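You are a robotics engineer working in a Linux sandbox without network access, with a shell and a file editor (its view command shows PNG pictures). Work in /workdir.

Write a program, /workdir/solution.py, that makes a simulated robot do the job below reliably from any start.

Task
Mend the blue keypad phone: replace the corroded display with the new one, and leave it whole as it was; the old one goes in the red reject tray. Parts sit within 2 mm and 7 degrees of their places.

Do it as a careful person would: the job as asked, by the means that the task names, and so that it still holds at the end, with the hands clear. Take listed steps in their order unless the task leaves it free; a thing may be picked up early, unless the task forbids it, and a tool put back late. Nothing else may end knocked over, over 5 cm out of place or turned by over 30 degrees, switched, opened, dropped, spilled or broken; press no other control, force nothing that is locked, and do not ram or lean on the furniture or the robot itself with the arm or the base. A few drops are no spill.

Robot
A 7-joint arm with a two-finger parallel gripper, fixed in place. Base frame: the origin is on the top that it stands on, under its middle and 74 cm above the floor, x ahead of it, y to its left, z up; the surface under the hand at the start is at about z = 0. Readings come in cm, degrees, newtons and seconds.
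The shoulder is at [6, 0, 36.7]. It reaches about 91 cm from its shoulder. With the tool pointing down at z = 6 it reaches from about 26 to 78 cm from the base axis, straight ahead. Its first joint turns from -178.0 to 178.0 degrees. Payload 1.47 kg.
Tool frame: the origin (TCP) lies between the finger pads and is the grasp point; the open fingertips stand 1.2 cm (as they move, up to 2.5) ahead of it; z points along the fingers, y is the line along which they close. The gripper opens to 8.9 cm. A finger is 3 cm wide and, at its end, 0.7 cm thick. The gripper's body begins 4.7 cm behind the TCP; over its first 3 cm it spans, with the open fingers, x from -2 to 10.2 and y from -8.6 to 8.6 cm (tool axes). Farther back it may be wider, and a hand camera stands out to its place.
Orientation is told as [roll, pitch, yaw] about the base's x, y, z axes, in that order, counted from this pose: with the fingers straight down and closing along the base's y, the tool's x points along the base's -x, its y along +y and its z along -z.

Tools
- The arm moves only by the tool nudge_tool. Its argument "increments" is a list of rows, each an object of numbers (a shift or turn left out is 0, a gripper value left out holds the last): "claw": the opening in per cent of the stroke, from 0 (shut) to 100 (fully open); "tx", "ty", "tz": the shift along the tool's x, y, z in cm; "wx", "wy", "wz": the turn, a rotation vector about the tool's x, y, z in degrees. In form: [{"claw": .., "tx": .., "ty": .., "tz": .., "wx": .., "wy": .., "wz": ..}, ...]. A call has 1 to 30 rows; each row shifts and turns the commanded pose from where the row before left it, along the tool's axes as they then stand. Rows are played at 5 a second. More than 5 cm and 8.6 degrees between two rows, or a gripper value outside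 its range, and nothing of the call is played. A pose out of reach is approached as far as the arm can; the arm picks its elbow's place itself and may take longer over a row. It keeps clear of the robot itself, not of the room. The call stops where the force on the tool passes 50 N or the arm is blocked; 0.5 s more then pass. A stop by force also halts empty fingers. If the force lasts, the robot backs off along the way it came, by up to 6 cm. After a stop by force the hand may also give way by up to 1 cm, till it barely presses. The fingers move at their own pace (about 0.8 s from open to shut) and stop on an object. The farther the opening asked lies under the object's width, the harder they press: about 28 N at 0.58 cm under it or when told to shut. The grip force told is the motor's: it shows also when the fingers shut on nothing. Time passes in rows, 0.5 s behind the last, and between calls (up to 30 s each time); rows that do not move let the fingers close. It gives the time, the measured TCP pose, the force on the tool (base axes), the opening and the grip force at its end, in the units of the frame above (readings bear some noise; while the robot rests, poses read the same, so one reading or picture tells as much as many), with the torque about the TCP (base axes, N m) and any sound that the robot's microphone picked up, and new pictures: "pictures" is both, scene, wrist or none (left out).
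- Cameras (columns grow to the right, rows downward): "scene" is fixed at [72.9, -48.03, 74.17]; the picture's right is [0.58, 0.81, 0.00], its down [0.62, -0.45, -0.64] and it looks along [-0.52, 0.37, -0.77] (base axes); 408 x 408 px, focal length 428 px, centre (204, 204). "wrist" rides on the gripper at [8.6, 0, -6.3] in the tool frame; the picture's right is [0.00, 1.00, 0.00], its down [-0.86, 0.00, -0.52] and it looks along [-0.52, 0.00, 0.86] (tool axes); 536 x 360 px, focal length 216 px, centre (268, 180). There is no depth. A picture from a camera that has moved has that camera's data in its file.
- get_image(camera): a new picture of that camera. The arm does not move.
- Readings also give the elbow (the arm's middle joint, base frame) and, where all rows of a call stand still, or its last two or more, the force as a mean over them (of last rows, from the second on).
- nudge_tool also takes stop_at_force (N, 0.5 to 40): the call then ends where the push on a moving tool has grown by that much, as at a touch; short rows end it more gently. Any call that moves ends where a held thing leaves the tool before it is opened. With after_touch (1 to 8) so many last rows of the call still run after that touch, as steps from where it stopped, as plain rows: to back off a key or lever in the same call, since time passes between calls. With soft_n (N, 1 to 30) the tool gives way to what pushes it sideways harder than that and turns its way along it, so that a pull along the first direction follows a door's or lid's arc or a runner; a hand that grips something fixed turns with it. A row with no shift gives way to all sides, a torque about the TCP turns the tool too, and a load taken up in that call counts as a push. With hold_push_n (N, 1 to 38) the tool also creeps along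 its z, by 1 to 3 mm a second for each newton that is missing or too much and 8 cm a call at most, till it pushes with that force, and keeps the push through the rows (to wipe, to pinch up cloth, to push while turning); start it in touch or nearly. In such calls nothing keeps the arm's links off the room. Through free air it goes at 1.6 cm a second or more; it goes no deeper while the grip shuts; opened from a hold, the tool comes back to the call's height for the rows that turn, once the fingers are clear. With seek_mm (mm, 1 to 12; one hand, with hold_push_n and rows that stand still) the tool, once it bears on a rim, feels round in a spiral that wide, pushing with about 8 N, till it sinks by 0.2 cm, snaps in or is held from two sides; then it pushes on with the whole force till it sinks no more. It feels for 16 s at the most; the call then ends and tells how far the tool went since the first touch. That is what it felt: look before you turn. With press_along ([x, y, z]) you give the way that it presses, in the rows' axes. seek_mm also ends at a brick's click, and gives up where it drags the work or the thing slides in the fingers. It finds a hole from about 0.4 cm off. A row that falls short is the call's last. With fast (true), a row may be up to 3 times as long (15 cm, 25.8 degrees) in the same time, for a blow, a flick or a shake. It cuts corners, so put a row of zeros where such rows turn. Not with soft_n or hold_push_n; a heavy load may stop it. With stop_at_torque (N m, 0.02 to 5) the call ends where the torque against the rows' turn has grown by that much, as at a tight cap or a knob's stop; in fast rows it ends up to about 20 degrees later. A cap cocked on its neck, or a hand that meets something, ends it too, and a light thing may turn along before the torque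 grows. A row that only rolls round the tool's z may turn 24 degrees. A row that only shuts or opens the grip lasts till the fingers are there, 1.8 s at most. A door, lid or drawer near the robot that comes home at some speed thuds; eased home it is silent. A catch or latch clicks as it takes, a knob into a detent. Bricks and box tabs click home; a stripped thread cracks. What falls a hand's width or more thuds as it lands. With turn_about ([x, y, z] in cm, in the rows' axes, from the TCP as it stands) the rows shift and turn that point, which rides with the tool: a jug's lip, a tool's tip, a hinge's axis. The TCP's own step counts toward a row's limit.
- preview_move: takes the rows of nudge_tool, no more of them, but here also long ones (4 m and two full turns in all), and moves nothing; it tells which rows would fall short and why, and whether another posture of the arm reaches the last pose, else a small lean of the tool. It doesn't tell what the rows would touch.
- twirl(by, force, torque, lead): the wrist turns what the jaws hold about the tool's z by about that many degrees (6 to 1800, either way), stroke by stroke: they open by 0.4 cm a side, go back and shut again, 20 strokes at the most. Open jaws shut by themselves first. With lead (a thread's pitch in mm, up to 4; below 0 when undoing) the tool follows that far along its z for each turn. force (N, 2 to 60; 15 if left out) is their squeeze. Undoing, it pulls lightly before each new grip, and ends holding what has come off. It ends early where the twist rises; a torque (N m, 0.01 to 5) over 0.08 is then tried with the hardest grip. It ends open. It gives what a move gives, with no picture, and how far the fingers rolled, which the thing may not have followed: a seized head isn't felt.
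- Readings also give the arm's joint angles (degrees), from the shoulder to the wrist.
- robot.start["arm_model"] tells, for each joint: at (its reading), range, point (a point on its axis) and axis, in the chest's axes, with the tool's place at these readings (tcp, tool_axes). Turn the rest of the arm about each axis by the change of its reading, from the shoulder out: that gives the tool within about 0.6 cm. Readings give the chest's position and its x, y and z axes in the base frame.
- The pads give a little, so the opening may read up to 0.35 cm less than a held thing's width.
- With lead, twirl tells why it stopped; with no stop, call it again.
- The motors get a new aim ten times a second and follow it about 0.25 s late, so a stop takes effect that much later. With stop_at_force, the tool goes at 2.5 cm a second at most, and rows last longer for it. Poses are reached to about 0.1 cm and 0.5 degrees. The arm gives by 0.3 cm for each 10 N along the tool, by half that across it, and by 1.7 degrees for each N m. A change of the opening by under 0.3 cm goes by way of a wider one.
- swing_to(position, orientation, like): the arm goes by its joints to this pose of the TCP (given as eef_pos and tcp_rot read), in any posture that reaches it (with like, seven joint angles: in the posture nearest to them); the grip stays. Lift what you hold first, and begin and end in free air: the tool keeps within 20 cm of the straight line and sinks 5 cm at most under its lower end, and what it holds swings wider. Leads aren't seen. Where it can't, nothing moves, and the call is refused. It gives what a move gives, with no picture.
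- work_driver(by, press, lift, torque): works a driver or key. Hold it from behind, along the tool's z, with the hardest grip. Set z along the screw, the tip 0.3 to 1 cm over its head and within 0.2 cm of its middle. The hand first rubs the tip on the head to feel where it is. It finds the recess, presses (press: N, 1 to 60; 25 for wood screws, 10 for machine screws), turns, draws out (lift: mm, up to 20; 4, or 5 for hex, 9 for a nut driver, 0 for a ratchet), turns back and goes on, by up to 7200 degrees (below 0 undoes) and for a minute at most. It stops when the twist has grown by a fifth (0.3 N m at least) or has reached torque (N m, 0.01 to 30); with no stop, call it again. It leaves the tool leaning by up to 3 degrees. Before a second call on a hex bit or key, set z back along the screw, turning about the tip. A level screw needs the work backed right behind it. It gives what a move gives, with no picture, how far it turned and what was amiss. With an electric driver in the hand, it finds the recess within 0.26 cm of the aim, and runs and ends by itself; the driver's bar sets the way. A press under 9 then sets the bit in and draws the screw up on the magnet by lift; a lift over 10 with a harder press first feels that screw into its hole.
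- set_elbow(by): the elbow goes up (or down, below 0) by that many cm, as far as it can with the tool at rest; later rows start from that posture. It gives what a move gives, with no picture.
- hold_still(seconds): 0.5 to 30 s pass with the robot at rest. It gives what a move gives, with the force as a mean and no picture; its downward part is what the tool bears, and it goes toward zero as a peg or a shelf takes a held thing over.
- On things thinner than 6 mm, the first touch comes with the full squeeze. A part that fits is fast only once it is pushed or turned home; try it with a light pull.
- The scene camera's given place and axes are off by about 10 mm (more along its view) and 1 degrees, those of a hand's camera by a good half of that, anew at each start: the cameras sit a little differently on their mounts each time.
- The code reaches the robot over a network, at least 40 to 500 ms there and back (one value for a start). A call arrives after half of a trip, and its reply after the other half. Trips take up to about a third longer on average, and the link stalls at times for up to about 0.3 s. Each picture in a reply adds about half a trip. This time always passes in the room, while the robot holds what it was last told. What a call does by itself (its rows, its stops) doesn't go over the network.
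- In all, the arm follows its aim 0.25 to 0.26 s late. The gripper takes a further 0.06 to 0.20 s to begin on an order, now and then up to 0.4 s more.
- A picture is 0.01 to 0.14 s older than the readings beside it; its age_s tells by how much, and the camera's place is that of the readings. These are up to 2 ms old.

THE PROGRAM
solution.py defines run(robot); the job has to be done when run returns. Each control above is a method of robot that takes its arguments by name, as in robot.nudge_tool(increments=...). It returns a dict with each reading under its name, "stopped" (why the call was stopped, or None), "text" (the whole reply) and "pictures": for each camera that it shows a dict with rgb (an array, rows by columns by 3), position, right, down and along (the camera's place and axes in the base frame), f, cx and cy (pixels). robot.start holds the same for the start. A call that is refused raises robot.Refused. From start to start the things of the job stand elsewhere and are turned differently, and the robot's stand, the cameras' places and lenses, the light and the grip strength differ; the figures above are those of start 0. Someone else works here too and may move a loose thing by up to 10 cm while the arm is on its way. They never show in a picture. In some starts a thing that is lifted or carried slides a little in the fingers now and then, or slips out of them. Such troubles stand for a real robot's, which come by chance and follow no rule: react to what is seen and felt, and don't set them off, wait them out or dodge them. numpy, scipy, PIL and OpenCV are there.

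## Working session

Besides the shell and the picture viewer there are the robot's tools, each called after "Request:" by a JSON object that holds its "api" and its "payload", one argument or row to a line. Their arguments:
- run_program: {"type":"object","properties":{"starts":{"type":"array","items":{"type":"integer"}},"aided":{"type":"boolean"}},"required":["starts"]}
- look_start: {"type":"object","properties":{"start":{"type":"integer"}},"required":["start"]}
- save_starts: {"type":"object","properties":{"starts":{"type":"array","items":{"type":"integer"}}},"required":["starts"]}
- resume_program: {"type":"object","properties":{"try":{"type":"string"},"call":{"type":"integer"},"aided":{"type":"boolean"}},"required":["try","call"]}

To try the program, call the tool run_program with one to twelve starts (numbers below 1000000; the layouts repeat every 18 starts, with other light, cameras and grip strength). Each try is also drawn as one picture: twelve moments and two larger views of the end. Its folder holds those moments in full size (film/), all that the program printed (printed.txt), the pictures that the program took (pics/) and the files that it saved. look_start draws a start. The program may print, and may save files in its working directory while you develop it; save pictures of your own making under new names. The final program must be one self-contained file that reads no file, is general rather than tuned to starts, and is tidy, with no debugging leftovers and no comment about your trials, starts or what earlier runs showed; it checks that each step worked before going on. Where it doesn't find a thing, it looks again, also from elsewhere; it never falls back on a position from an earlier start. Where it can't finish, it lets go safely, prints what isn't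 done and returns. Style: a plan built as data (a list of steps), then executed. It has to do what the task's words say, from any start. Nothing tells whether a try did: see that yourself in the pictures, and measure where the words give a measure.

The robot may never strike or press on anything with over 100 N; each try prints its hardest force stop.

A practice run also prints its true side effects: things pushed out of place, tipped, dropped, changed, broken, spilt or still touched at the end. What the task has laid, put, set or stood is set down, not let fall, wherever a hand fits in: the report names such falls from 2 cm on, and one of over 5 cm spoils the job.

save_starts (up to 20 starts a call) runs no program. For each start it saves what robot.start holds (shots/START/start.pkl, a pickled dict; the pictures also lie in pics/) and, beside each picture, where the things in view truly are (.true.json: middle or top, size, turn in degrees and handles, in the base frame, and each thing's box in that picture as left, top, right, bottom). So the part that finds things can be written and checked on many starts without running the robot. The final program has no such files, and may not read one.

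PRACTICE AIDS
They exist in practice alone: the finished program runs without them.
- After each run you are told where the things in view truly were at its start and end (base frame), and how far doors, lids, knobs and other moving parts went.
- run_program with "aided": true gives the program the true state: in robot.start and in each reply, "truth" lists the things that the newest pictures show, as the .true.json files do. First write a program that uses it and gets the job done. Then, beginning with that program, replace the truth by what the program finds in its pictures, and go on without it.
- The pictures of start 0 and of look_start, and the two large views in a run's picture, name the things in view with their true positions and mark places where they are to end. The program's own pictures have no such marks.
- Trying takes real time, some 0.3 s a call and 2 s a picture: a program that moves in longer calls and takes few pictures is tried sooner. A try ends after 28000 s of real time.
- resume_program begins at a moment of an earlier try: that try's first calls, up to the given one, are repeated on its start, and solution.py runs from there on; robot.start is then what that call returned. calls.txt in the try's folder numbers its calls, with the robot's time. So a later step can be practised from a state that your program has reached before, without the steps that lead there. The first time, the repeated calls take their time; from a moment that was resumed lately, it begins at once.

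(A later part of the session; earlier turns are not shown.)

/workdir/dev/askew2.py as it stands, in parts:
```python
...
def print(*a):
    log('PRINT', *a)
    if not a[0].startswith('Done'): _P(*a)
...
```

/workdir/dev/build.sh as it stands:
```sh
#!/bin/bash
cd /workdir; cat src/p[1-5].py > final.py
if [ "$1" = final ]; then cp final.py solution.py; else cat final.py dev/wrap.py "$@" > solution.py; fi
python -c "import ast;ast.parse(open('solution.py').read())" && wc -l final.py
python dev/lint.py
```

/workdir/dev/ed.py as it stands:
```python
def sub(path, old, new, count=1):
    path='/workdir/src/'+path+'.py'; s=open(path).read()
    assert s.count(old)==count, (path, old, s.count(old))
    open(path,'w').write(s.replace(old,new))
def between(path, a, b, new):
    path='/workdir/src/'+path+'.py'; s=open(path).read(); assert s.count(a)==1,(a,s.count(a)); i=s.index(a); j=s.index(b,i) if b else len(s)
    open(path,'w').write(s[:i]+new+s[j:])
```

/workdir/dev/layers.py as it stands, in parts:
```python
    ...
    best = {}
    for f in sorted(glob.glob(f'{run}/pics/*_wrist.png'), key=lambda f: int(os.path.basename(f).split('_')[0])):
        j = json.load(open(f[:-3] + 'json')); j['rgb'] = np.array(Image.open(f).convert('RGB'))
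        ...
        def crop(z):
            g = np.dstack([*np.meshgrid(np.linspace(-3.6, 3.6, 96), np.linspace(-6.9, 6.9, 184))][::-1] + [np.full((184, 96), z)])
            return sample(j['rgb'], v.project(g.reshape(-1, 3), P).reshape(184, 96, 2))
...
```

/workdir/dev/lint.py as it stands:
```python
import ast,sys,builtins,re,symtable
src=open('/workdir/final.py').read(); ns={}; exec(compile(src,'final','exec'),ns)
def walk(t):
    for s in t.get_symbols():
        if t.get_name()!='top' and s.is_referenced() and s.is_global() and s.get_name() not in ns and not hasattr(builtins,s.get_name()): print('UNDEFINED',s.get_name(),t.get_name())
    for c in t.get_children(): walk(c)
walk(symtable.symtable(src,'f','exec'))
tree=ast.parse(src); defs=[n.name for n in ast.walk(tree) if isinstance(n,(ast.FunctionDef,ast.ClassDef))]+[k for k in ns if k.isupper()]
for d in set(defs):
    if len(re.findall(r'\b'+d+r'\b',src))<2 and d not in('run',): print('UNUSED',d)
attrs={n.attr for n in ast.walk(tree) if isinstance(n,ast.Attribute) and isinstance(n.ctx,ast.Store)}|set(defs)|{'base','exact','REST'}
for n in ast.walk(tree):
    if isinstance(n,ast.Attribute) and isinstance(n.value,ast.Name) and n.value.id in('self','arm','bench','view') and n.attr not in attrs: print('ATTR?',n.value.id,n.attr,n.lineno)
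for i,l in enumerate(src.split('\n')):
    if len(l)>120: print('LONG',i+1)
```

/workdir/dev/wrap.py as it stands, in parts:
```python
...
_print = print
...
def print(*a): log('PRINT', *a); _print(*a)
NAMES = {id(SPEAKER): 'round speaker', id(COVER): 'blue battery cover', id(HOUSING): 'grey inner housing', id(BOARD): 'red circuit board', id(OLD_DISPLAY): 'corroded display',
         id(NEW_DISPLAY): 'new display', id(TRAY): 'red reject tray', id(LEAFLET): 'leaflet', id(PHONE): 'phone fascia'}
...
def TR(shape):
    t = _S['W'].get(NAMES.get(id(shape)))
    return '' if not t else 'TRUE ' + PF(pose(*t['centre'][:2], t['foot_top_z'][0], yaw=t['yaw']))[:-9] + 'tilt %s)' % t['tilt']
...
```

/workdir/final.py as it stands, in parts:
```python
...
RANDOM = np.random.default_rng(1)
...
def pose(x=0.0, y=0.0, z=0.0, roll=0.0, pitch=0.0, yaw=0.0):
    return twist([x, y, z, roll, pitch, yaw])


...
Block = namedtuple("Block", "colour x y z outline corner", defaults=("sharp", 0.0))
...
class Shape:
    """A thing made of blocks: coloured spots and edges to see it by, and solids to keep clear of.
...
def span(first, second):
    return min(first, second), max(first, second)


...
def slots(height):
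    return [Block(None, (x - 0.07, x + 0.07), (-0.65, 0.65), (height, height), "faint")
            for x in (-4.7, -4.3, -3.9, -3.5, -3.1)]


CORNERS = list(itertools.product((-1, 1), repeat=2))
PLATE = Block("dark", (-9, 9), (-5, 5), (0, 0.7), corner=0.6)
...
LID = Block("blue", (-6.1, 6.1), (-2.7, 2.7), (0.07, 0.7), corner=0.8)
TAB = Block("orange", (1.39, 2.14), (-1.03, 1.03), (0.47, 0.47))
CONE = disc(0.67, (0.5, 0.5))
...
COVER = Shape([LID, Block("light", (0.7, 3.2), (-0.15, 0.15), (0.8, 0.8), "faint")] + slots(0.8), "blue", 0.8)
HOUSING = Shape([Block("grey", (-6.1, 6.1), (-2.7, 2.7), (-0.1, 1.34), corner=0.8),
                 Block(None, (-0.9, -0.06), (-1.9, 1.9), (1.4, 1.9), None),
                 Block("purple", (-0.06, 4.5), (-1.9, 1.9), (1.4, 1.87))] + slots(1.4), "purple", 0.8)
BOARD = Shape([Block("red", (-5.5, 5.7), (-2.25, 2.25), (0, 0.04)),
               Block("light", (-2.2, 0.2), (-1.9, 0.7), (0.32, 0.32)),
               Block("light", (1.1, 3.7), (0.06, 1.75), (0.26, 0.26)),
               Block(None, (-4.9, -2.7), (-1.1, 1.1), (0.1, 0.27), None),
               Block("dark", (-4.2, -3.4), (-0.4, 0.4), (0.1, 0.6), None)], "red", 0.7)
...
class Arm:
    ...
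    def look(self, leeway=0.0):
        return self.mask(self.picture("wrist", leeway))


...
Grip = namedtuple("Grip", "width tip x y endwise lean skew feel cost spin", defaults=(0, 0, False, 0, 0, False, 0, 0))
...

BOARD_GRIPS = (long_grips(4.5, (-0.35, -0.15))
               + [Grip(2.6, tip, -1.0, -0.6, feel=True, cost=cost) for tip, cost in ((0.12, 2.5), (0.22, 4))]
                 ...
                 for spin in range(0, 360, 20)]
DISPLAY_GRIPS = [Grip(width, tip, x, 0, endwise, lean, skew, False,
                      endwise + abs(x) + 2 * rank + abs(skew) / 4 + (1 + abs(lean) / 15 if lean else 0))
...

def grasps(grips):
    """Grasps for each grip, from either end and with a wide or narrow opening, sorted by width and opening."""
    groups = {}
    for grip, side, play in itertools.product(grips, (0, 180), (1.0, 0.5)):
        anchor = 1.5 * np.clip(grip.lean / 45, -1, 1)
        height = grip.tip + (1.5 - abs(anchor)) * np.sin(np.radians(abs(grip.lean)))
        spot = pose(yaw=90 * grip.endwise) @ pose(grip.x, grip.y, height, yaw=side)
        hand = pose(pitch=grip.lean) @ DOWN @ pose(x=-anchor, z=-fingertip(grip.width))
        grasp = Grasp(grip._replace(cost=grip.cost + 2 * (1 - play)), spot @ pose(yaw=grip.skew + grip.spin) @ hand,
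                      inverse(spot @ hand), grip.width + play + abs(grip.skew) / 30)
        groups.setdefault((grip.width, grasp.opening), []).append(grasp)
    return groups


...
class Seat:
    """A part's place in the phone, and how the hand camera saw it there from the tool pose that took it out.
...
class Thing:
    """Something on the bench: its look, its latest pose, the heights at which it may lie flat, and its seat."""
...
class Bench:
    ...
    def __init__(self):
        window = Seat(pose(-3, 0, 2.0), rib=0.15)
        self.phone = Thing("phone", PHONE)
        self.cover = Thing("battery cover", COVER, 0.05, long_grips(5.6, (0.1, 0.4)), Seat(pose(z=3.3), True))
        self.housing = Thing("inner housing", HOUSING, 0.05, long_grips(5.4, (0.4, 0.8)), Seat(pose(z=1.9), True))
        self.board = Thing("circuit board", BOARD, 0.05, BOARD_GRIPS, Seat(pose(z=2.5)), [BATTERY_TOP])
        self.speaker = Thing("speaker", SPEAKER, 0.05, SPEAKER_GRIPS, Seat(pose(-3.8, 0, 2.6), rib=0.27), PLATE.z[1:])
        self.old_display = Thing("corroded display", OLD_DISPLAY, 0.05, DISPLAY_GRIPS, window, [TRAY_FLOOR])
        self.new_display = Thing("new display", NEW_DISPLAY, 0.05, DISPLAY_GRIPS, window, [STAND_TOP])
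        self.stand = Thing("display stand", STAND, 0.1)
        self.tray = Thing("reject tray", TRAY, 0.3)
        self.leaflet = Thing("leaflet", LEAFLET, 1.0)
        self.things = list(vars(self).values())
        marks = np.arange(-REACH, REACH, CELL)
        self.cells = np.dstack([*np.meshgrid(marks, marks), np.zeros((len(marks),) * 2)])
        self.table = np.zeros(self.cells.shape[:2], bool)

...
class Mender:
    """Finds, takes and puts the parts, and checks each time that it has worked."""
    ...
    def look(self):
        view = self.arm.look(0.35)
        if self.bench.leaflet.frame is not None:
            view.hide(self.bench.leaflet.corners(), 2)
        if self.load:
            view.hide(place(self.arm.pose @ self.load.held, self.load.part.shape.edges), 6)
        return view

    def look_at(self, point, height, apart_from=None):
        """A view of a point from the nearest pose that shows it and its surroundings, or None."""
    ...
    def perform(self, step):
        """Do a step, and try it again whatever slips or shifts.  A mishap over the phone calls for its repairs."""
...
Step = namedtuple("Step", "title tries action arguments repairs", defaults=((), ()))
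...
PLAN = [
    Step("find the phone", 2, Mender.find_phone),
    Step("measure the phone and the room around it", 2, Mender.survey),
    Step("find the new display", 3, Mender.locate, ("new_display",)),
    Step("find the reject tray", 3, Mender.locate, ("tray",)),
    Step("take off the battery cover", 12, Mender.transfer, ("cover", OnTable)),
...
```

View /tmp/m205.png

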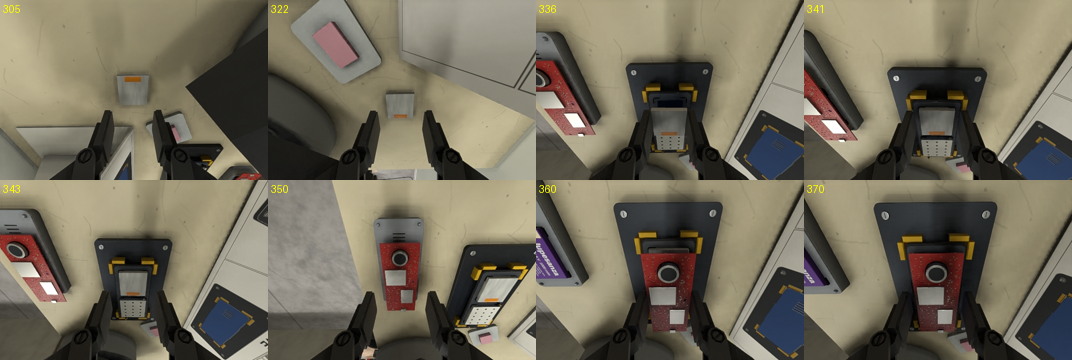

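Request:
{"api": "run_program", "payload": {
  "starts": [90004,90005,90006,90007,90008,90009,90011,90012,90013,90015,90016,90020]
}}

```text
start 90004: the program ran to its end; ended at 466 s after 369 calls; force stops 0; side effects: none; picture: runs/076_start90004/film.png
truly, at the start (base frame, cm): phone fascia middle [25.0, -10.0, 2.2], turned 180.0 degrees; grey inner housing middle [25.0, -10.0, 2.7], turned 180.0 degrees; blue battery cover middle [25.0, -10.0, 3.7], turned 180.0 degrees; tray top [49.4, -13.5, 0.4], turned 162.0 degrees; leaflet middle [25.7, -32.0, 13.3], turned 178.0 degrees; small parts board middle [7.0, -16.1, 0.7], turned 178.0 degrees; red reject tray middle [49.4, -13.5, 1.0], turned 162.0 degrees
truly, at the end (base frame, cm): phone fascia middle [25.0, -10.0, 2.2], turned 180.0 degrees; grey inner housing middle [25.0, -10.0, 2.7], turned 180.0 degrees; blue battery cover middle [25.0, -10.0, 3.7], turned -180.0 degrees; corroded display middle [49.5, -13.4, 0.7], turned -168.0 degrees; tray top [49.4, -13.5, 0.4], turned 162.0 degrees; leaflet middle [25.7, -32.0, 13.3], turned 178.0 degrees; red reject tray middle [49.4, -13.5, 1.0], turned 162.0 degrees; small parts board middle [7.0, -16.1, 0.7], turned 178.0 degrees
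Done: find the phone.
Done: measure the phone and the room around it.
Done: find the new display.
Done: find the reject tray.
Done: take off the battery cover.
Done: take out the inner housing with the battery.
Done: lift out the circuit board.
Done: put the corroded display in the reject tray.
Done: seat the new display.
Done: put the circuit board back on its pins.
Done: see that the speaker lies in its ring.
Done: snap the inner housing back.
Done: snap the battery cover back.
Done: move the hand clear.

start 90005: the program ran to its end; ended at 416 s after 330 calls; force stops 0; side effects: none; picture: runs/076_start90005/film.png
truly, at the start (base frame, cm): new display middle [-5.2, -16.7, 1.6], turned 108.0 degrees; phone fascia middle [10.6, -24.7, 2.2], turned 135.0 degrees; grey inner housing middle [10.6, -24.7, 2.7], turned 135.0 degrees; blue battery cover middle [10.6, -24.7, 3.7], turned 135.0 degrees; tray top [26.2, -40.6, 0.4], turned 173.0 degrees; leaflet middle [-3.4, -41.3, 13.3], turned 136.0 degrees; small parts board middle [-5.2, -16.7, 0.7], turned 108.0 degrees; red reject tray middle [26.2, -40.6, 1.0], turned 173.0 degrees
truly, at the end (base frame, cm): phone fascia middle [10.6, -24.7, 2.2], turned 135.0 degrees; grey inner housing middle [10.6, -24.7, 2.7], turned 135.0 degrees; blue battery cover middle [10.6, -24.7, 3.7], turned 135.0 degrees; corroded display middle [26.3, -40.5, 0.7], turned 143.0 degrees; tray top [26.3, -40.6, 0.4], turned 173.0 degrees; leaflet middle [-3.4, -41.3, 13.3], turned 136.0 degrees; small parts board middle [-5.2, -16.7, 0.7], turned 108.0 degrees; red reject tray middle [26.3, -40.6, 1.0], turned 173.0 degrees
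Done: find the phone.
Done: measure the phone and the room around it.
Done: find the new display.
Done: find the reject tray.
Done: take off the battery cover.
Done: take out the inner housing with the battery.
Done: lift out the circuit board.
Done: put the corroded display in the reject tray.
Done: seat the new display.
Done: put the circuit board back on its pins.
Done: see that the speaker lies in its ring.
Done: snap the inner housing back.
Done: snap the battery cover back.
Done: move the hand clear.

start 90006: the program ran to its end; ended at 473 s after 309 calls; force stops 0; side effects: none; picture: runs/076_start90006/film.png
truly, at the start (base frame, cm): new display middle [20.7, -2.5, 1.6], turned -123.0 degrees; phone fascia middle [24.7, 10.6, 2.2], turned -135.0 degrees; grey inner housing middle [24.7, 10.6, 2.7], turned -135.0 degrees; blue battery cover middle [24.7, 10.6, 3.7], turned -135.0 degrees; tray top [37.9, 19.9, 0.4], turned -143.0 degrees; leaflet middle [40.6, -5.2, 13.3], turned -135.0 degrees; red reject tray middle [37.9, 19.9, 1.0], turned -143.0 degrees; small parts board middle [20.7, -2.5, 0.7], turned -123.0 degrees
truly, at the end (base frame, cm): phone fascia middle [24.7, 10.6, 2.2], turned -135.0 degrees; grey inner housing middle [24.7, 10.6, 2.7], turned -135.0 degrees; blue battery cover middle [24.7, 10.6, 3.7], turned -135.0 degrees; corroded display middle [37.8, 19.8, 0.7], turned -143.0 degrees; tray top [37.9, 19.9, 0.4], turned -143.0 degrees; red reject tray middle [37.9, 19.9, 1.0], turned -143.0 degrees; leaflet middle [40.6, -5.2, 13.3], turned -135.0 degrees; small parts board middle [20.7, -2.5, 0.7], turned -123.0 degrees
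Done: find the phone.
Done: measure the phone and the room around it.
Done: find the new display.
Done: find the reject tray.
Done: take off the battery cover.
Done: take out the inner housing with the battery.
Done: lift out the circuit board.
Done: put the corroded display in the reject tray.
Done: seat the new display.
Done: put the circuit board back on its pins.
Done: see that the speaker lies in its ring.
Done: snap the inner housing back.
Done: snap the battery cover back.
Done: move the hand clear.

start 90007: the program ran to its end; ended at 424 s after 427 calls; force stops 0; side effects: none; picture: runs/076_start90007/film.png
truly, at the start (base frame, cm): new display middle [-2.7, -19.6, 1.6], turned 163.0 degrees; phone fascia middle [10.6, -24.7, 2.2], turned 135.0 degrees; grey inner housing middle [10.6, -24.7, 2.7], turned 135.0 degrees; blue battery cover middle [10.6, -24.7, 3.7], turned 135.0 degrees; tray top [27.5, -44.9, 0.4], turned 123.0 degrees; leaflet middle [0.2, -44.7, 13.3], turned 135.0 degrees; red reject tray middle [27.5, -44.9, 1.0], turned 123.0 degrees; small parts board middle [-2.7, -19.6, 0.7], turned 163.0 degrees
truly, at the end (base frame, cm): phone fascia middle [10.6, -24.7, 2.2], turned 135.0 degrees; grey inner housing middle [10.6, -24.7, 2.7], turned 135.0 degrees; blue battery cover middle [10.6, -24.7, 3.7], turned 135.0 degrees; corroded display middle [27.4, -44.9, 0.7], turned 123.0 degrees; tray top [27.5, -44.9, 0.4], turned 123.0 degrees; leaflet middle [0.2, -44.7, 13.3], turned 135.0 degrees; small parts board middle [-2.7, -19.6, 0.7], turned 163.0 degrees; red reject tray middle [27.5, -44.9, 1.0], turned 123.0 degrees
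Done: find the phone.
Done: measure the phone and the room around it.
Done: find the new display.
Done: find the reject tray.
Done: take off the battery cover.
Done: take out the inner housing with the battery.
Done: lift out the circuit board.
Done: put the corroded display in the reject tray.
Done: seat the new display.
Done: put the circuit board back on its pins.
Done: see that the speaker lies in its ring.
Done: snap the inner housing back.
Done: snap the battery cover back.
Done: move the hand clear.

start 90008: the program ran to its end; ended at 429 s after 287 calls; force stops 0; side effects: none; picture: runs/076_start90008/film.png
truly, at the start (base frame, cm): new display middle [6.2, -16.9, 1.6], turned 99.0 degrees; phone fascia middle [17.7, -24.7, 2.2], turned 135.0 degrees; grey inner housing middle [17.7, -24.7, 2.7], turned 135.0 degrees; blue battery cover middle [17.7, -24.7, 3.7], turned 135.0 degrees; tray top [28.2, -39.6, 0.4], turned 120.0 degrees; leaflet middle [3.2, -41.7, 13.3], turned 134.0 degrees; red reject tray middle [28.2, -39.6, 1.0], turned 120.0 degrees; small parts board middle [6.2, -16.9, 0.7], turned 99.0 degrees
truly, at the end (base frame, cm): grey inner housing middle [17.7, -24.7, 2.7], turned 135.0 degrees; blue battery cover middle [17.7, -24.7, 3.7], turned 135.0 degrees; corroded display middle [28.3, -39.7, 0.7], turned 150.0 degrees; tray top [28.2, -39.6, 0.4], turned 120.0 degrees; small parts board middle [6.2, -17.0, 0.7], turned 99.0 degrees; leaflet middle [3.2, -41.7, 13.3], turned 134.0 degrees; red reject tray middle [28.2, -39.6, 1.0], turned 120.0 degrees
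Done: find the phone.
Done: measure the phone and the room around it.
Done: find the new display.
Done: find the reject tray.
Done: take off the battery cover.
Done: take out the inner housing with the battery.
Done: lift out the circuit board.
Done: put the corroded display in the reject tray.
Done: seat the new display.
Done: put the circuit board back on its pins.
Done: see that the speaker lies in its ring.
Done: snap the inner housing back.
Done: snap the battery cover back.
Done: move the hand clear.

start 90009: the program ran to its end; ended at 529 s after 472 calls; force stops 0; side effects: none; picture: runs/076_start90009/film.png
truly, at the start (base frame, cm): new display middle [24.3, -4.7, 1.6], turned -125.0 degrees; phone fascia middle [24.7, 17.7, 2.2], turned -135.0 degrees; grey inner housing middle [24.7, 17.7, 2.7], turned -135.0 degrees; blue battery cover middle [24.7, 17.7, 3.7], turned -135.0 degrees; tray top [34.0, 34.5, 0.4], turned -135.0 degrees; leaflet middle [48.8, 11.6, 13.3], turned -134.0 degrees; red reject tray middle [34.0, 34.5, 1.0], turned -135.0 degrees; small parts board middle [24.3, -4.7, 0.7], turned -125.0 degrees
truly, at the end (base frame, cm): phone fascia middle [24.7, 17.7, 2.2], turned -135.0 degrees; grey inner housing middle [24.7, 17.7, 2.7], turned -135.0 degrees; blue battery cover middle [24.7, 17.7, 3.7], turned -135.0 degrees; corroded display middle [33.9, 34.5, 0.7], turned -135.0 degrees; tray top [34.0, 34.5, 0.4], turned -135.0 degrees; red reject tray middle [34.0, 34.5, 1.0], turned -135.0 degrees; leaflet middle [48.8, 11.6, 13.3], turned -134.0 degrees; small parts board middle [24.3, -4.7, 0.7], turned -125.0 degrees
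Done: find the phone.
Done: measure the phone and the room around it.
Done: find the new display.
Done: find the reject tray.
Done: take off the battery cover.
Done: take out the inner housing with the battery.
Done: lift out the circuit board.
Done: put the corroded display in the reject tray.
Trying again: the hand did not get where it was sent.
Done: seat the new display.
Trying again: the part slipped out of the fingers.
Done: put the circuit board back on its pins.
Done: see that the speaker lies in its ring.
Done: snap the inner housing back.
Done: snap the battery cover back.
Done: move the hand clear.

start 90011: the program ran to its end; ended at 348 s after 289 calls; force stops 0; side effects: none; picture: runs/076_start90011/film.png
truly, at the start (base frame, cm): new display middle [12.7, -55.8, 1.6], turned -54.0 degrees; phone fascia middle [10.0, -35.0, 2.2], turned -90.0 degrees; grey inner housing middle [10.0, -35.0, 2.7], turned -90.0 degrees; blue battery cover middle [10.0, -35.0, 3.7], turned -90.0 degrees; tray top [12.3, -18.6, 0.4], turned -115.0 degrees
truly, at the end (base frame, cm): phone fascia middle [10.0, -35.0, 2.2], turned -90.0 degrees; grey inner housing middle [10.0, -35.0, 2.7], turned -90.0 degrees; blue battery cover middle [10.0, -35.0, 3.7], turned -90.0 degrees; corroded display middle [12.5, -18.9, 0.7], turned -85.0 degrees; tray top [12.3, -18.6, 0.4], turned -115.0 degrees; leaflet middle [32.2, -36.1, 13.3], turned -90.0 degrees; red reject tray middle [12.3, -18.6, 1.0], turned -115.0 degrees; small parts board middle [12.7, -55.8, 0.7], turned -54.0 degrees
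Done: find the phone.
Done: measure the phone and the room around it.
Done: find the new display.
Done: find the reject tray.
Done: take off the battery cover.
Done: take out the inner housing with the battery.
Done: lift out the circuit board.
Done: put the corroded display in the reject tray.
Done: seat the new display.
Done: put the circuit board back on its pins.
Done: see that the speaker lies in its ring.
Done: snap the inner housing back.
Done: snap the battery cover back.
Done: move the hand clear.

start 90012: the program ran to its end; ended at 552 s after 460 calls; force stops 0; side effects: none; picture: runs/076_start90012/film.png
truly, at the start (base frame, cm): new display middle [1.6, -18.1, 1.6], turned 111.0 degrees; phone fascia middle [17.7, -24.7, 2.2], turned 135.0 degrees; grey inner housing middle [17.7, -24.7, 2.7], turned 135.0 degrees; blue battery cover middle [17.7, -24.7, 3.7], turned 135.0 degrees; tray top [34.8, -41.6, 0.4], turned 99.0 degrees; leaflet middle [1.0, -39.5, 13.3], turned 135.0 degrees; small parts board middle [1.6, -18.1, 0.7], turned 111.0 degrees; red reject tray middle [34.8, -41.6, 1.0], turned 99.0 degrees
truly, at the end (base frame, cm): red circuit board middle [17.6, -24.7, 2.7], turned 135.0 degrees; round speaker middle [20.3, -27.5, 2.9], turned 135.0 degrees; purple keypad-phone battery middle [24.9, -17.1, 0.3], turned 137.0 degrees; phone fascia middle [17.7, -24.7, 2.2], turned 135.0 degrees; grey inner housing middle [21.6, -22.0, 2.1], turned 133.0 degrees; blue battery cover middle [38.9, -26.8, 0.4], turned 135.0 degrees; corroded display middle [34.9, -41.7, 0.7], turned 129.0 degrees; tray top [34.8, -41.6, 0.4], turned 99.0 degrees; red reject tray middle [34.8, -41.6, 1.0], turned 99.0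 degrees; leaflet middle [1.0, -39.5, 13.3], turned 135.0 degrees; small parts board middle [1.6, -18.1, 0.7], turned 111.0 degrees
Done: find the phone.
Done: measure the phone and the room around it.
Done: find the new display.
Done: find the reject tray.
Done: take off the battery cover.
Done: take out the inner housing with the battery.
Done: lift out the circuit board.
Done: put the corroded display in the reject tray.
Done: seat the new display.
Done: put the circuit board back on its pins.
Done: see that the speaker lies in its ring.
Trying again: the part slipped out of the fingers.
Trying again: there is no way to take hold of the inner housing.
Trying again: there is no way to take hold of the inner housing.
Trying again: there is no way to take hold of the inner housing.
Trying again: there is no way to take hold of the inner housing.
Trying again: there is no way to take hold of the inner housing.
Trying again: there is no way to take hold of the inner housing.
Trying again: there is no way to take hold of the inner housing.
Trying again: there is no way to take hold of the inner housing.
Trying again: there is no way to take hold of the inner housing.
Trying again: there is no way to take hold of the inner housing.
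Trying again: there is no way to take hold of the inner housing.
Stopped: there is no way to take hold of the inner housing.
Not done: snap the inner housing back; snap the battery cover back; move the hand clear.

start 90013: the program ran to its end; ended at 339 s after 306 calls; force stops 0; side effects: none; picture: runs/076_start90013/film.png
truly, at the start (base frame, cm): new display middle [4.8, -19.1, 1.6], turned 122.0 degrees; phone fascia middle [17.7, -24.7, 2.2], turned 135.0 degrees; grey inner housing middle [17.7, -24.7, 2.7], turned 135.0 degrees; blue battery cover middle [17.7, -24.7, 3.7], turned 135.0 degrees; tray top [32.3, -38.6, 0.4], turned 136.0 degrees; leaflet middle [5.8, -43.6, 13.3], turned 134.0 degrees; red reject tray middle [32.3, -38.6, 1.0], turned 136.0 degrees; small parts board middle [4.8, -19.1, 0.7], turned 122.0 degrees
truly, at the end (base frame, cm): phone fascia middle [17.7, -24.7, 2.2], turned 135.0 degrees; grey inner housing middle [17.7, -24.7, 2.7], turned 135.0 degrees; blue battery cover middle [17.7, -24.7, 3.7], turned 135.0 degrees; corroded display middle [32.4, -38.7, 0.7], turned 135.0 degrees; tray top [32.3, -38.6, 0.4], turned 136.0 degrees; small parts board middle [4.8, -19.1, 0.7], turned 122.0 degrees; leaflet middle [5.8, -43.6, 13.3], turned 134.0 degrees; red reject tray middle [32.3, -38.6, 1.0], turned 136.0 degrees
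Done: find the phone.
Done: measure the phone and the room around it.
Done: find the new display.
Done: find the reject tray.
Done: take off the battery cover.
Done: take out the inner housing with the battery.
Done: lift out the circuit board.
Done: put the corroded display in the reject tray.
Done: seat the new display.
Done: put the circuit board back on its pins.
Done: see that the speaker lies in its ring.
Done: snap the inner housing back.
Done: snap the battery cover back.
Done: move the hand clear.

start 90015: the program ran to its end; ended at 340 s after 291 calls; force stops 0; side effects: none; picture: runs/076_start90015/film.png
truly, at the start (base frame, cm): new display middle [1.2, -18.1, 1.6], turned 132.0 degrees; phone fascia middle [17.7, -24.7, 2.2], turned 135.0 degrees; grey inner housing middle [17.7, -24.7, 2.7], turned 135.0 degrees; blue battery cover middle [17.7, -24.7, 3.7], turned 135.0 degrees; tray top [36.6, -41.1, 0.4], turned 151.0 degrees; leaflet middle [1.9, -40.4, 13.3], turned 135.0 degrees; small parts board middle [1.2, -18.1, 0.7], turned 132.0 degrees; red reject tray middle [36.6, -41.1, 1.0], turned 151.0 degrees
truly, at the end (base frame, cm): grey inner housing middle [17.7, -24.7, 2.7], turned 135.0 degrees; blue battery cover middle [17.7, -24.7, 3.7], turned 135.0 degrees; corroded display middle [36.6, -41.1, 0.7], turned 120.0 degrees; tray top [36.6, -41.1, 0.4], turned 150.0 degrees; leaflet middle [1.9, -40.4, 13.3], turned 135.0 degrees; small parts board middle [1.2, -18.1, 0.7], turned 132.0 degrees; red reject tray middle [36.6, -41.1, 1.0], turned 150.0 degrees
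Done: find the phone.
Done: measure the phone and the room around it.
Done: find the new display.
Done: find the reject tray.
Done: take off the battery cover.
Done: take out the inner housing with the battery.
Done: lift out the circuit board.
Done: put the corroded display in the reject tray.
Done: seat the new display.
Done: put the circuit board back on its pins.
Done: see that the speaker lies in its ring.
Done: snap the inner housing back.
Done: snap the battery cover back.
Done: move the hand clear.

start 90016: the program ran to its end; ended at 425 s after 277 calls; force stops 0; side effects: none; picture: runs/076_start90016/film.png
truly, at the start (base frame, cm): new display middle [56.5, 7.8, 1.6], turned -32.0 degrees; phone fascia middle [35.0, 10.0, 2.2], turned 0.0 degrees; grey inner housing middle [35.0, 10.0, 2.7], turned 0.0 degrees; blue battery cover middle [35.0, 10.0, 3.7], turned 0.0 degrees; tray top [16.5, 14.2, 0.4], turned 15.0 degrees; leaflet middle [35.0, 32.4, 13.3], turned 0.0 degrees; small parts board middle [56.5, 7.8, 0.7], turned -32.0 degrees; red reject tray middle [16.5, 14.2, 1.0], turned 15.0 degrees
truly, at the end (base frame, cm): phone fascia middle [35.0, 10.0, 2.2], turned 0.0 degrees; grey inner housing middle [35.0, 10.0, 2.7], turned 0.0 degrees; blue battery cover middle [35.0, 10.0, 3.7], turned 0.0 degrees; corroded display middle [16.4, 14.4, 0.7], turned 14.0 degrees; tray top [16.5, 14.2, 0.4], turned 15.0 degrees; leaflet middle [35.0, 32.4, 13.3], turned 0.0 degrees; red reject tray middle [16.5, 14.2, 1.0], turned 15.0 degrees; small parts board middle [56.5, 7.8, 0.7], turned -32.0 degrees
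Done: find the phone.
Done: measure the phone and the room around it.
Done: find the new display.
Done: find the reject tray.
Done: take off the battery cover.
Done: take out the inner housing with the battery.
Done: lift out the circuit board.
Done: put the corroded display in the reject tray.
Done: seat the new display.
Done: put the circuit board back on its pins.
Done: see that the speaker lies in its ring.
Done: snap the inner housing back.
Done: snap the battery cover back.
Done: move the hand clear.

start 90020: the program ran to its end; ended at 541 s after 344 calls; force stops 0; side effects: none; picture: runs/076_start90020/film.png
truly, at the start (base frame, cm): new display middle [-7.5, -15.8, 1.6], turned 146.0 degrees; phone fascia middle [10.6, -24.7, 2.2], turned 135.0 degrees; grey inner housing middle [10.6, -24.7, 2.7], turned 135.0 degrees; blue battery cover middle [10.6, -24.7, 3.7], turned 135.0 degrees; tray top [23.9, -41.2, 0.4], turned 167.0 degrees; leaflet middle [-3.8, -41.8, 13.3], turned 135.0 degrees; red reject tray middle [23.9, -41.2, 1.0], turned 167.0 degrees
truly, at the end (base frame, cm): phone fascia middle [10.6, -24.7, 2.2], turned 135.0 degrees; grey inner housing middle [10.6, -24.7, 2.7], turned 135.0 degrees; blue battery cover middle [10.6, -24.7, 3.7], turned 135.0 degrees; corroded display middle [23.7, -41.2, 0.7], turned 137.0 degrees; tray top [23.9, -41.2, 0.4], turned 167.0 degrees; leaflet middle [-3.8, -41.8, 13.3], turned 135.0 degrees; red reject tray middle [23.9, -41.2, 1.0], turned 167.0 degrees; small parts board middle [-7.5, -15.8, 0.7], turned 146.0 degrees
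Done: find the phone.
Done: measure the phone and the room around it.
Done: find the new display.
Done: find the reject tray.
Done: take off the battery cover.
Done: take out the inner housing with the battery.
Done: lift out the circuit board.
Done: put the corroded display in the reject tray.
Done: seat the new display.
Done: put the circuit board back on its pins.
Done: see that the speaker lies in its ring.
Done: snap the inner housing back.
Done: snap the battery cover back.
Done: move the hand clear.
```

```bash
cd /workdir; cat > dev/mont.py <<'EOF'
"""python dev/mont.py run first last [stride] [scale]"""
from PIL import Image, ImageDraw
import glob, os, sys
run, a, b = sys.argv[1], int(sys.argv[2]), int(sys.argv[3]); st = int(sys.argv[4]) if len(sys.argv) > 4 else 1; sc = float(sys.argv[5]) if len(sys.argv) > 5 else 0.5
n = lambda f: int(os.path.basename(f).split('_')[0])
fs = [f for f in sorted(glob.glob(f'/workdir/runs/{run}/pics/*_wrist.png'), key=n) if a <= n(f) <= b][::st]
w, h = int(536 * sc), int(360 * sc); W = 1340 // w
im = Image.new('RGB', (w * min(W, len(fs)), h * -(-len(fs) // W)))
for i, f in enumerate(fs):
    p = Image.open(f).resize((w, h)); ImageDraw.Draw(p).text((3, 3), str(n(f)), fill='yellow'); im.paste(p, (w * (i % W), h * (i // W)))
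im.save('/tmp/m.png'); print([n(f) for f in fs])
EOF
ls runs/076_start90012/pics | grep wrist.png | tr '\n' ' ' | sed 's/_wrist.png//g'; python dev/mont.py 076_start90012 275 345 1 0.8
```

```text
000 011 015 022 029 036 044 059 072 084 092 097 112 119 127 139 145 150 162 168 173 182 186 196 214 220 232 240 243 249 260 267 275 285 292 294 295 302 318 322 327 338 343 354 359 369 375 385 390 401 406 416 422 432 437 448 453 463 470 480 485 496 501 [275, 285, 292, 294, 295, 302, 318, 322, 327, 338, 343]
```

View /tmp/m.png

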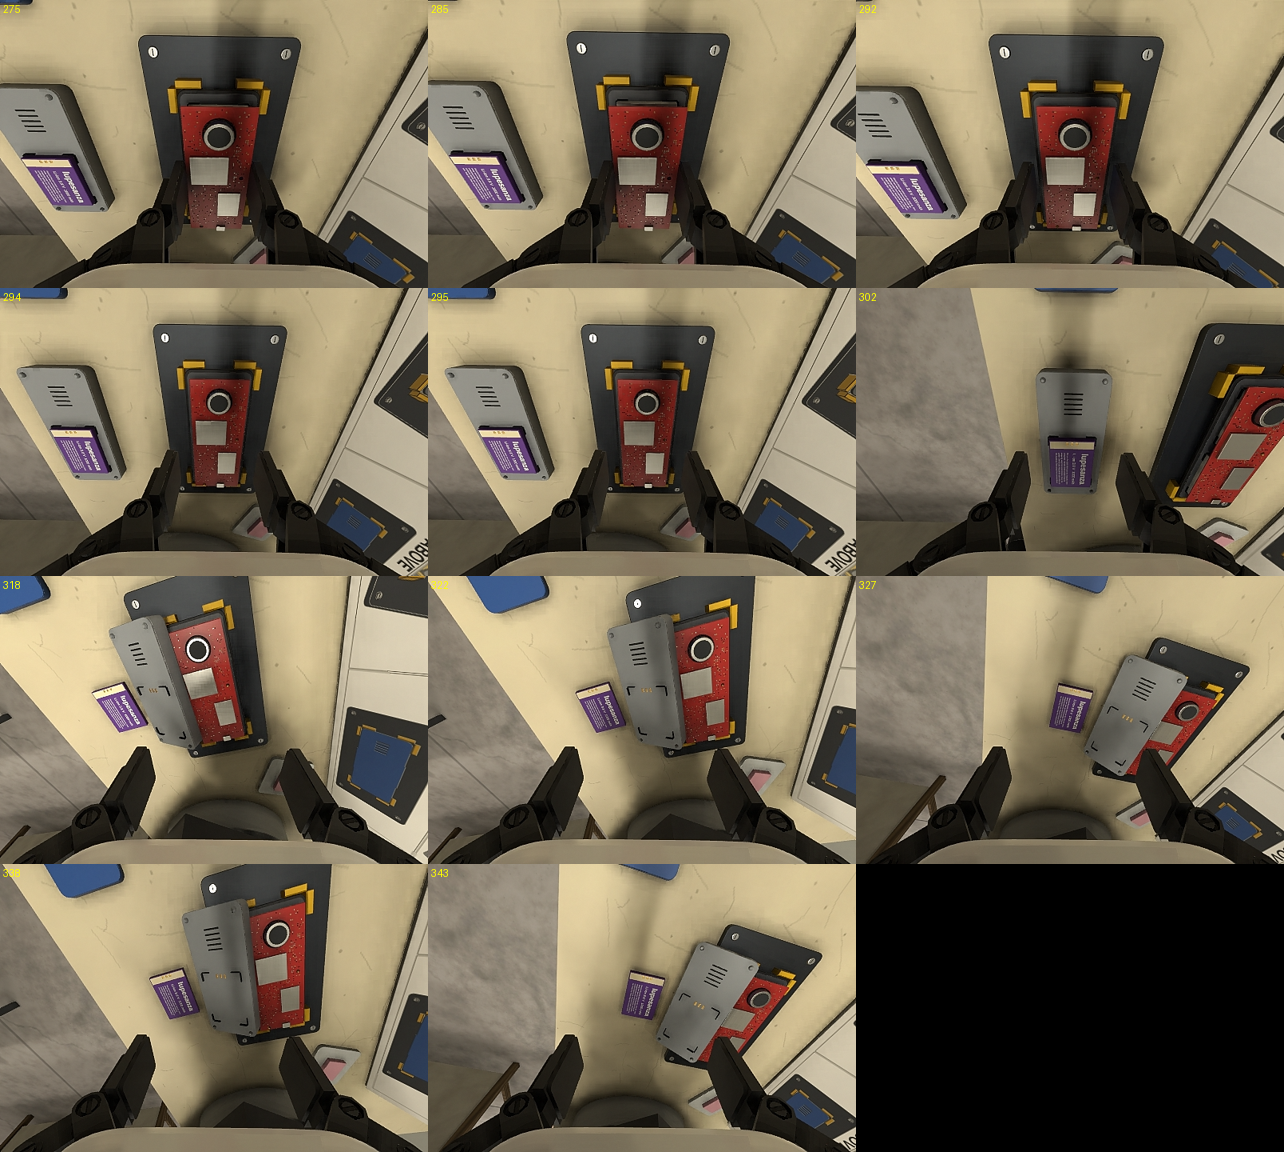

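```bash
cd /workdir; cp solution.py dev/final_v11.py; cat dev/drop2.py dev/ed.py; ls dev; python - <<'EOF'
from PIL import Image
a=Image.open('/workdir/runs/076_start90012/pics/327_wrist.png').crop((220,70,440,270)).resize((660,600),Image.LANCZOS)
b=Image.open('/workdir/runs/076_start90012/pics/338_wrist.png').crop((170,30,390,230)).resize((660,600),Image.LANCZOS)
im=Image.new('RGB',(1320,600)); im.paste(a,(0,0)); im.paste(b,(660,0)); im.save('/tmp/m.png')
EOF
```

```text
# practice only: let the board go between housing and phone, then see whether the recovery copes
def _drop(m, name, dest, shares):
    part = getattr(m.bench, name)
    for share in shares:
        a = offset(m.bench.phone.frame, part.frame)
        if abs(a[5]) > 90: a[5] -= 180 * np.sign(a[5]); flip = 180
        else: flip = 0
        spot = m.bench.phone.frame @ pose(a[0] * (1 - share), a[1] * (1 - share), 2.6, yaw=a[5] * (1 - share) + flip)
        class Here(Target):
            def goals(s): return spot[None]
        def grab():
            if not (part.sure or part.seated): m.find(part)
            m.unwind()
            grasp, way, stop = m.choose(part, Here(m.bench, part)) or (None,) * 3
            if grasp is None: return log('NO GRASP FOR DROP')
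            m.take(part, grasp, way)
            over = m.bench.over(spot @ inverse(m.load.held), m.load)
            if over is None or not m.travel(over): return m.put(m.resting_place(part))
            m.release(); part.frame, part.sure = levelled(part.frame), False; m.back_off()
            print('DROPPED', name, round(share, 2), PF(spot))
        try:
            m.perform(Step('x', 4, lambda m: grab()))
            m.perform(Step("y", 12, Mender.transfer, (name, dest)))
            print('RECOVERED')
        except Trouble as t:
            print('FAILED', t); raise
def _mk(name, dest, n):
    return Step('drops ' + name, 1, lambda m: _drop(m, name, dest, np.random.default_rng(int(abs(m.first_pose[0, 3]) * 100) + len(name)).uniform(0.2, 0.7, n)))
PLAN[7:] = [_mk("board", OnBattery, 3)]

def sub(path, old, new, count=1):
    path='/workdir/src/'+path+'.py'; s=open(path).read()
    assert s.count(old)==count, (path, old, s.count(old))
    open(path,'w').write(s.replace(old,new))
def between(path, a, b, new):
    path='/workdir/src/'+path+'.py'; s=open(path).read(); assert s.count(a)==1,(a,s.count(a)); i=s.index(a); j=s.index(b,i) if b else len(s)
    open(path,'w').write(s[:i]+new+s[j:])
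askew.py
askew2.py
build.sh
calib0.py
col.py
col2.py
drag.py
drop.py
drop2.py
e0.npy
e1.py
e10.py
e11.py
e12.py
e13.py
e14.py
e15.py
e16.npy
e16.py
e17.py
e18.py
e19.py
e2.py
e20.py
e21.py
e22.py
e3.py
e4.py
e5.py
e6.py
e7.py
e8.py
e9.py
ed.py
final_v11.py
geo.py
geofit.py
kin.py
lay.py
layers.py
lib.py
lib2.py
lint.py
mont.py
orth.py
seat.sh
short.py
show.sh
spk.py
src_v1
src_v10
src_v11
src_v2
src_v3
src_v4
src_v5
src_v6
src_v7
src_v8
src_v9
t1.py
t10.py
t11.py
t12.py
t13.py
t14.py
t15.py
t16.py
t17.py
t18.py
t19.py
t2.py
t20.py
t21.py
t22.py
t23.py
t24.py
t25.py
t26.py
t27.py
t28.py
t29.pkl
t29.py
t3.py
t30.py
t31.py
t32.py
t33.py
t4.py
t40.py
t41.py
t42.py
t43.py
t44.py
t45.py
t46.py
t47.py
t48.py
t49.py
t5.py
t50.py
t51.py
t52.py
t53.py
t6.py
t7.py
t8.py
t9.py
under.py
v1.py
v41.py
v43.py
vt.py
wrap.py
x1.py
```

View /tmp/m.png

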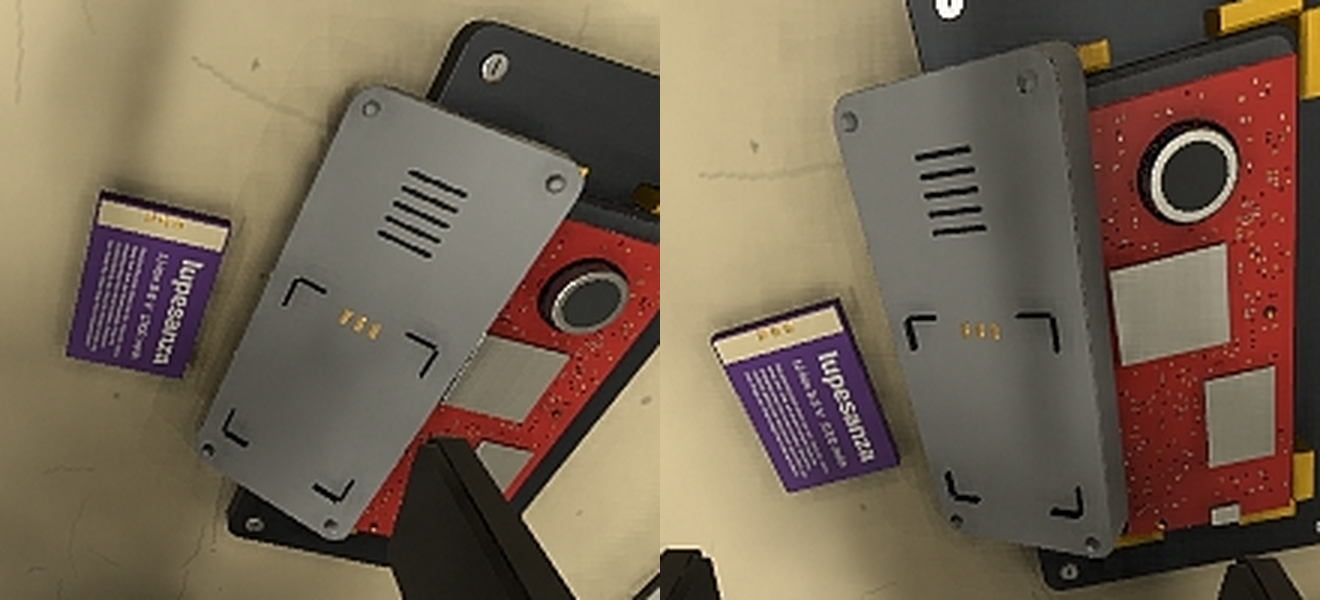

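```bash
cd /workdir/dev; cat > /tmp/e.py <<'EOF'
from ed import *
sub('p1', '''TAB = Block("orange"''', '''SHELL = Block("grey", (-6.1, 6.1), (-2.7, 2.7), (-0.1, 1.34), corner=0.8)
BAY = [Block(None, span(1.8 + x0 * a, 1.8 + x1 * a), span(y0 * b, y1 * b), (1.5, 1.5), "faint")
       for x0, x1, y0, y1 in ((2.78, 2.94, 1.0, 2.1), (1.8, 2.9, 1.98, 2.14)) for a, b in CORNERS]
TAB = Block("orange"''')
between('p1', 'HOUSING = Shape(', 'BOARD = Shape', '''HOUSING = Shape([SHELL, Block(None, (-0.9, -0.06), (-1.9, 1.9), (1.4, 1.9), None),
                 Block("purple", (-0.06, 4.5), (-1.9, 1.9), (1.4, 1.87))] + slots(1.4), "purple", 0.8)
EMPTY_HOUSING = Shape([SHELL] + slots(1.4) + BAY, "grey", 0.8)
BATTERY = Shape([Block(None, (-2.7, 2.7), (-1.9, 1.9), (0, 0.47)),
                 Block("purple", (-1.86, 2.7), (-1.9, 1.9), (0.47, 0.47), "faint")], "purple", 0.6)
''')
between('p4', 'DISPLAY_GRIPS = [', '\n\ndef grasps', '''DISPLAY_GRIPS = slab_grips(3.8, 4.4)
BATTERY_GRIPS = slab_grips(3.8, 5.4)
''')
sub('p4', '''BOARD_GRIPS = (long''', '''def slab_grips(across, along):
    return [Grip(width, tip, x, 0, endwise, lean, skew, False,
                 endwise + abs(x) + 2 * rank + abs(skew) / 4 + (1 + abs(lean) / 15 if lean else 0))
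            for width, endwise in ((across, False), (along, True))
            for lean in (0, *range(-50, -5, 5), *range(10, 55, 5))
            for rank, tip in enumerate((-0.45, 0.08) if lean else (0.15, 0.3))
            for x in (0, -0.8, 0.8, -1.5, 1.5) for skew in (0, -8, 8)]


BOARD_GRIPS = (long''')
sub('p4', '''        self.board = Thing(''', '''        self.battery = Thing("battery", BATTERY, 0.05, BATTERY_GRIPS, Seat(pose(1.8, 0, 3.3), rib=0.15), PLATE.z[1:])
        self.board = Thing(''')
EOF
PYTHONPATH=. python /tmp/e.py
sed -i "s/^NAMES = {/NAMES = {id(BATTERY): 'purple keypad-phone battery', id(EMPTY_HOUSING): 'grey inner housing', /" wrap.py
cat > bat0.py <<'EOF'

# practice: take the battery out, picture the empty housing in the phone and on the table
def around(m, F):
    v = None
    for h in (7, 10, 8, 10, 7): v = m.look_at(F[:3, 3] + RANDOM.normal(size=3) * [2, 2, 0], h, v)
def bat(m):
    b = m.bench
    around(m, b.housing.frame)
    b.battery.frame = b.phone.frame @ b.battery.seat.frame; b.battery.sure = b.battery.seated = True
    b.housing.shape = EMPTY_HOUSING
    m.perform(Step('b', 4, Mender.transfer, ('battery', OnTable)))
    around(m, b.housing.frame); around(m, b.battery.frame)
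    m.perform(Step('b', 4, Mender.transfer, ('housing', OnTable)))
    around(m, b.housing.frame)
    m.perform(Step('b', 2, Mender.transfer, ('board', OnBattery)))
    m.look(); _print(TR(BOARD), TR(HOUSING))
PLAN[5:] = [Step('bat', 1, bat)]
EOF
cd ..; dev/build.sh dev/bat0.py
```

```text
1814 final.py
UNUSED EMPTY_HOUSING
```

Request:
{"api": "run_program", "payload": {
  "starts": [12,16,6],
  "aided": true
}}

```text
start 12: the program ran to its end; ended at 396 s after 301 calls; force stops 0; side effects: none; picture: runs/077_start12/film.png
truly, at the start (base frame, cm): new display middle [1.6, -18.1, 1.6], turned 111.0 degrees; grey inner housing middle [17.7, -24.7, 2.7], turned 135.0 degrees; blue battery cover middle [17.7, -24.7, 3.7], turned 135.0 degrees; tray top [34.8, -41.6, 0.4], turned 99.0 degrees; red reject tray middle [34.8, -41.6, 1.0], turned 99.0 degrees
truly, at the end (base frame, cm): new display middle [1.6, -18.1, 1.6], turned 111.0 degrees; red circuit board middle [28.0, -52.0, 1.9], turned 136.0 degrees; round speaker middle [30.8, -54.7, 2.1], turned 136.0 degrees; purple keypad-phone battery middle [26.1, -18.5, 0.3], turned 136.0 degrees; phone fascia middle [17.7, -24.7, 2.2], turned 135.0 degrees; grey inner housing middle [29.4, -53.4, 0.9], turned 135.0 degrees; blue battery cover middle [38.7, -26.6, 0.4], turned 135.0 degrees; corroded display middle [19.8, -26.9, 2.2], turned 135.0 degrees; tray top [34.8, -41.6, 0.4], turned 99.0 degrees; red reject tray middle [34.8, -41.6, 1.0], turned 99.0 degrees; leaflet middle [1.0, -39.5, 13.3], turned 135.0 degrees; small parts board middle [1.6, -18.1, 0.7], turned 111.0 degrees
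Done: find the phone.
Done: measure the phone and the room around it.
Done: find the new display.
Done: find the reject tray.
Done: take off the battery cover.
TRUE (-26.40 12.14 1.70 yaw 0.5 tilt 0) TRUE (-28.38 12.16 0.00 yaw -0.5 tilt 0)
Done: bat.

start 16: the program ran to its end; ended at 224 s after 237 calls; force stops 0; side effects: none; picture: runs/077_start16/film.png
truly, at the start (base frame, cm): new display middle [56.5, 7.8, 1.6], turned -32.0 degrees; phone fascia middle [35.0, 10.0, 2.2], turned 0.0 degrees; grey inner housing middle [35.0, 10.0, 2.7], turned 0.0 degrees; blue battery cover middle [35.0, 10.0, 3.7], turned 0.0 degrees; tray top [16.5, 14.2, 0.4], turned 15.0 degrees; leaflet middle [35.0, 32.4, 13.3], turned 0.0 degrees; small parts board middle [56.5, 7.8, 0.7], turned -32.0 degrees; red reject tray middle [16.5, 14.2, 1.0], turned 15.0 degrees
truly, at the end (base frame, cm): keypad middle [37.6, 10.0, 2.2], turned 0.0 degrees; new display middle [56.5, 7.8, 1.6], turned -32.0 degrees; red circuit board middle [60.8, 17.6, 1.9], turned 0.0 degrees; round speaker middle [56.9, 17.6, 2.1], turned 0.0 degrees; purple keypad-phone battery middle [36.5, -0.5, 0.3], turned 0.0 degrees; phone fascia middle [35.0, 10.0, 2.2], turned 0.0 degrees; grey inner housing middle [59.0, 17.6, 0.9], turned 0.0 degrees; blue battery cover middle [51.4, -3.4, 0.4], turned 0.0 degrees; corroded display middle [32.0, 10.0, 2.2], turned 0.0 degrees; tray top [16.5, 14.2, 0.4], turned 15.0 degrees; small parts board middle [56.5, 7.8, 0.7], turned -32.0 degrees; leaflet middle [35.0, 32.4, 13.3], turned 0.0 degrees; red reject tray middle [16.5, 14.2, 1.0], turned 15.0 degrees
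Done: find the phone.
Done: measure the phone and the room around it.
Done: find the new display.
Done: find the reject tray.
Done: take off the battery cover.
TRUE (25.90 7.51 1.70 yaw -0.3 tilt 0) TRUE (24.10 7.51 0.00 yaw -0.3 tilt 0)
Done: bat.

start 6: the program ran to its end; ended at 279 s after 242 calls; force stops 0; side effects: none; picture: runs/077_start6/film.png
truly, at the start (base frame, cm): new display middle [20.7, -2.5, 1.6], turned -123.0 degrees; phone fascia middle [24.7, 10.6, 2.2], turned -135.0 degrees; grey inner housing middle [24.7, 10.6, 2.7], turned -135.0 degrees; blue battery cover middle [24.7, 10.6, 3.7], turned -135.0 degrees; tray top [37.9, 19.9, 0.4], turned -143.0 degrees; red reject tray middle [37.9, 19.9, 1.0], turned -143.0 degrees; leaflet middle [40.6, -5.2, 13.3], turned -135.0 degrees; small parts board middle [20.7, -2.5, 0.7], turned -123.0 degrees
truly, at the end (base frame, cm): new display middle [20.7, -2.5, 1.6], turned -123.0 degrees; purple keypad-phone battery middle [20.6, 21.3, 0.3], turned -135.0 degrees; grey inner housing middle [24.7, 10.6, 2.7], turned -135.0 degrees; blue battery cover middle [33.3, 31.7, 0.4], turned -135.0 degrees; tray top [37.9, 19.9, 0.4], turned -143.0 degrees; red reject tray middle [37.9, 19.9, 1.0], turned -143.0 degrees; leaflet middle [40.6, -5.2, 13.3], turned -135.0 degrees; small parts board middle [20.7, -2.5, 0.7], turned -123.0 degrees
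Done: find the phone.
Done: measure the phone and the room around it.
Done: find the new display.
Done: find the reject tray.
Done: take off the battery cover.
Trying again: there is no way to take hold of the inner housing.
Trying again: there is no way to take hold of the inner housing.
Trying again: there is no way to take hold of the inner housing.
Stopped: there is no way to take hold of the inner housing.
Not done: bat.
```

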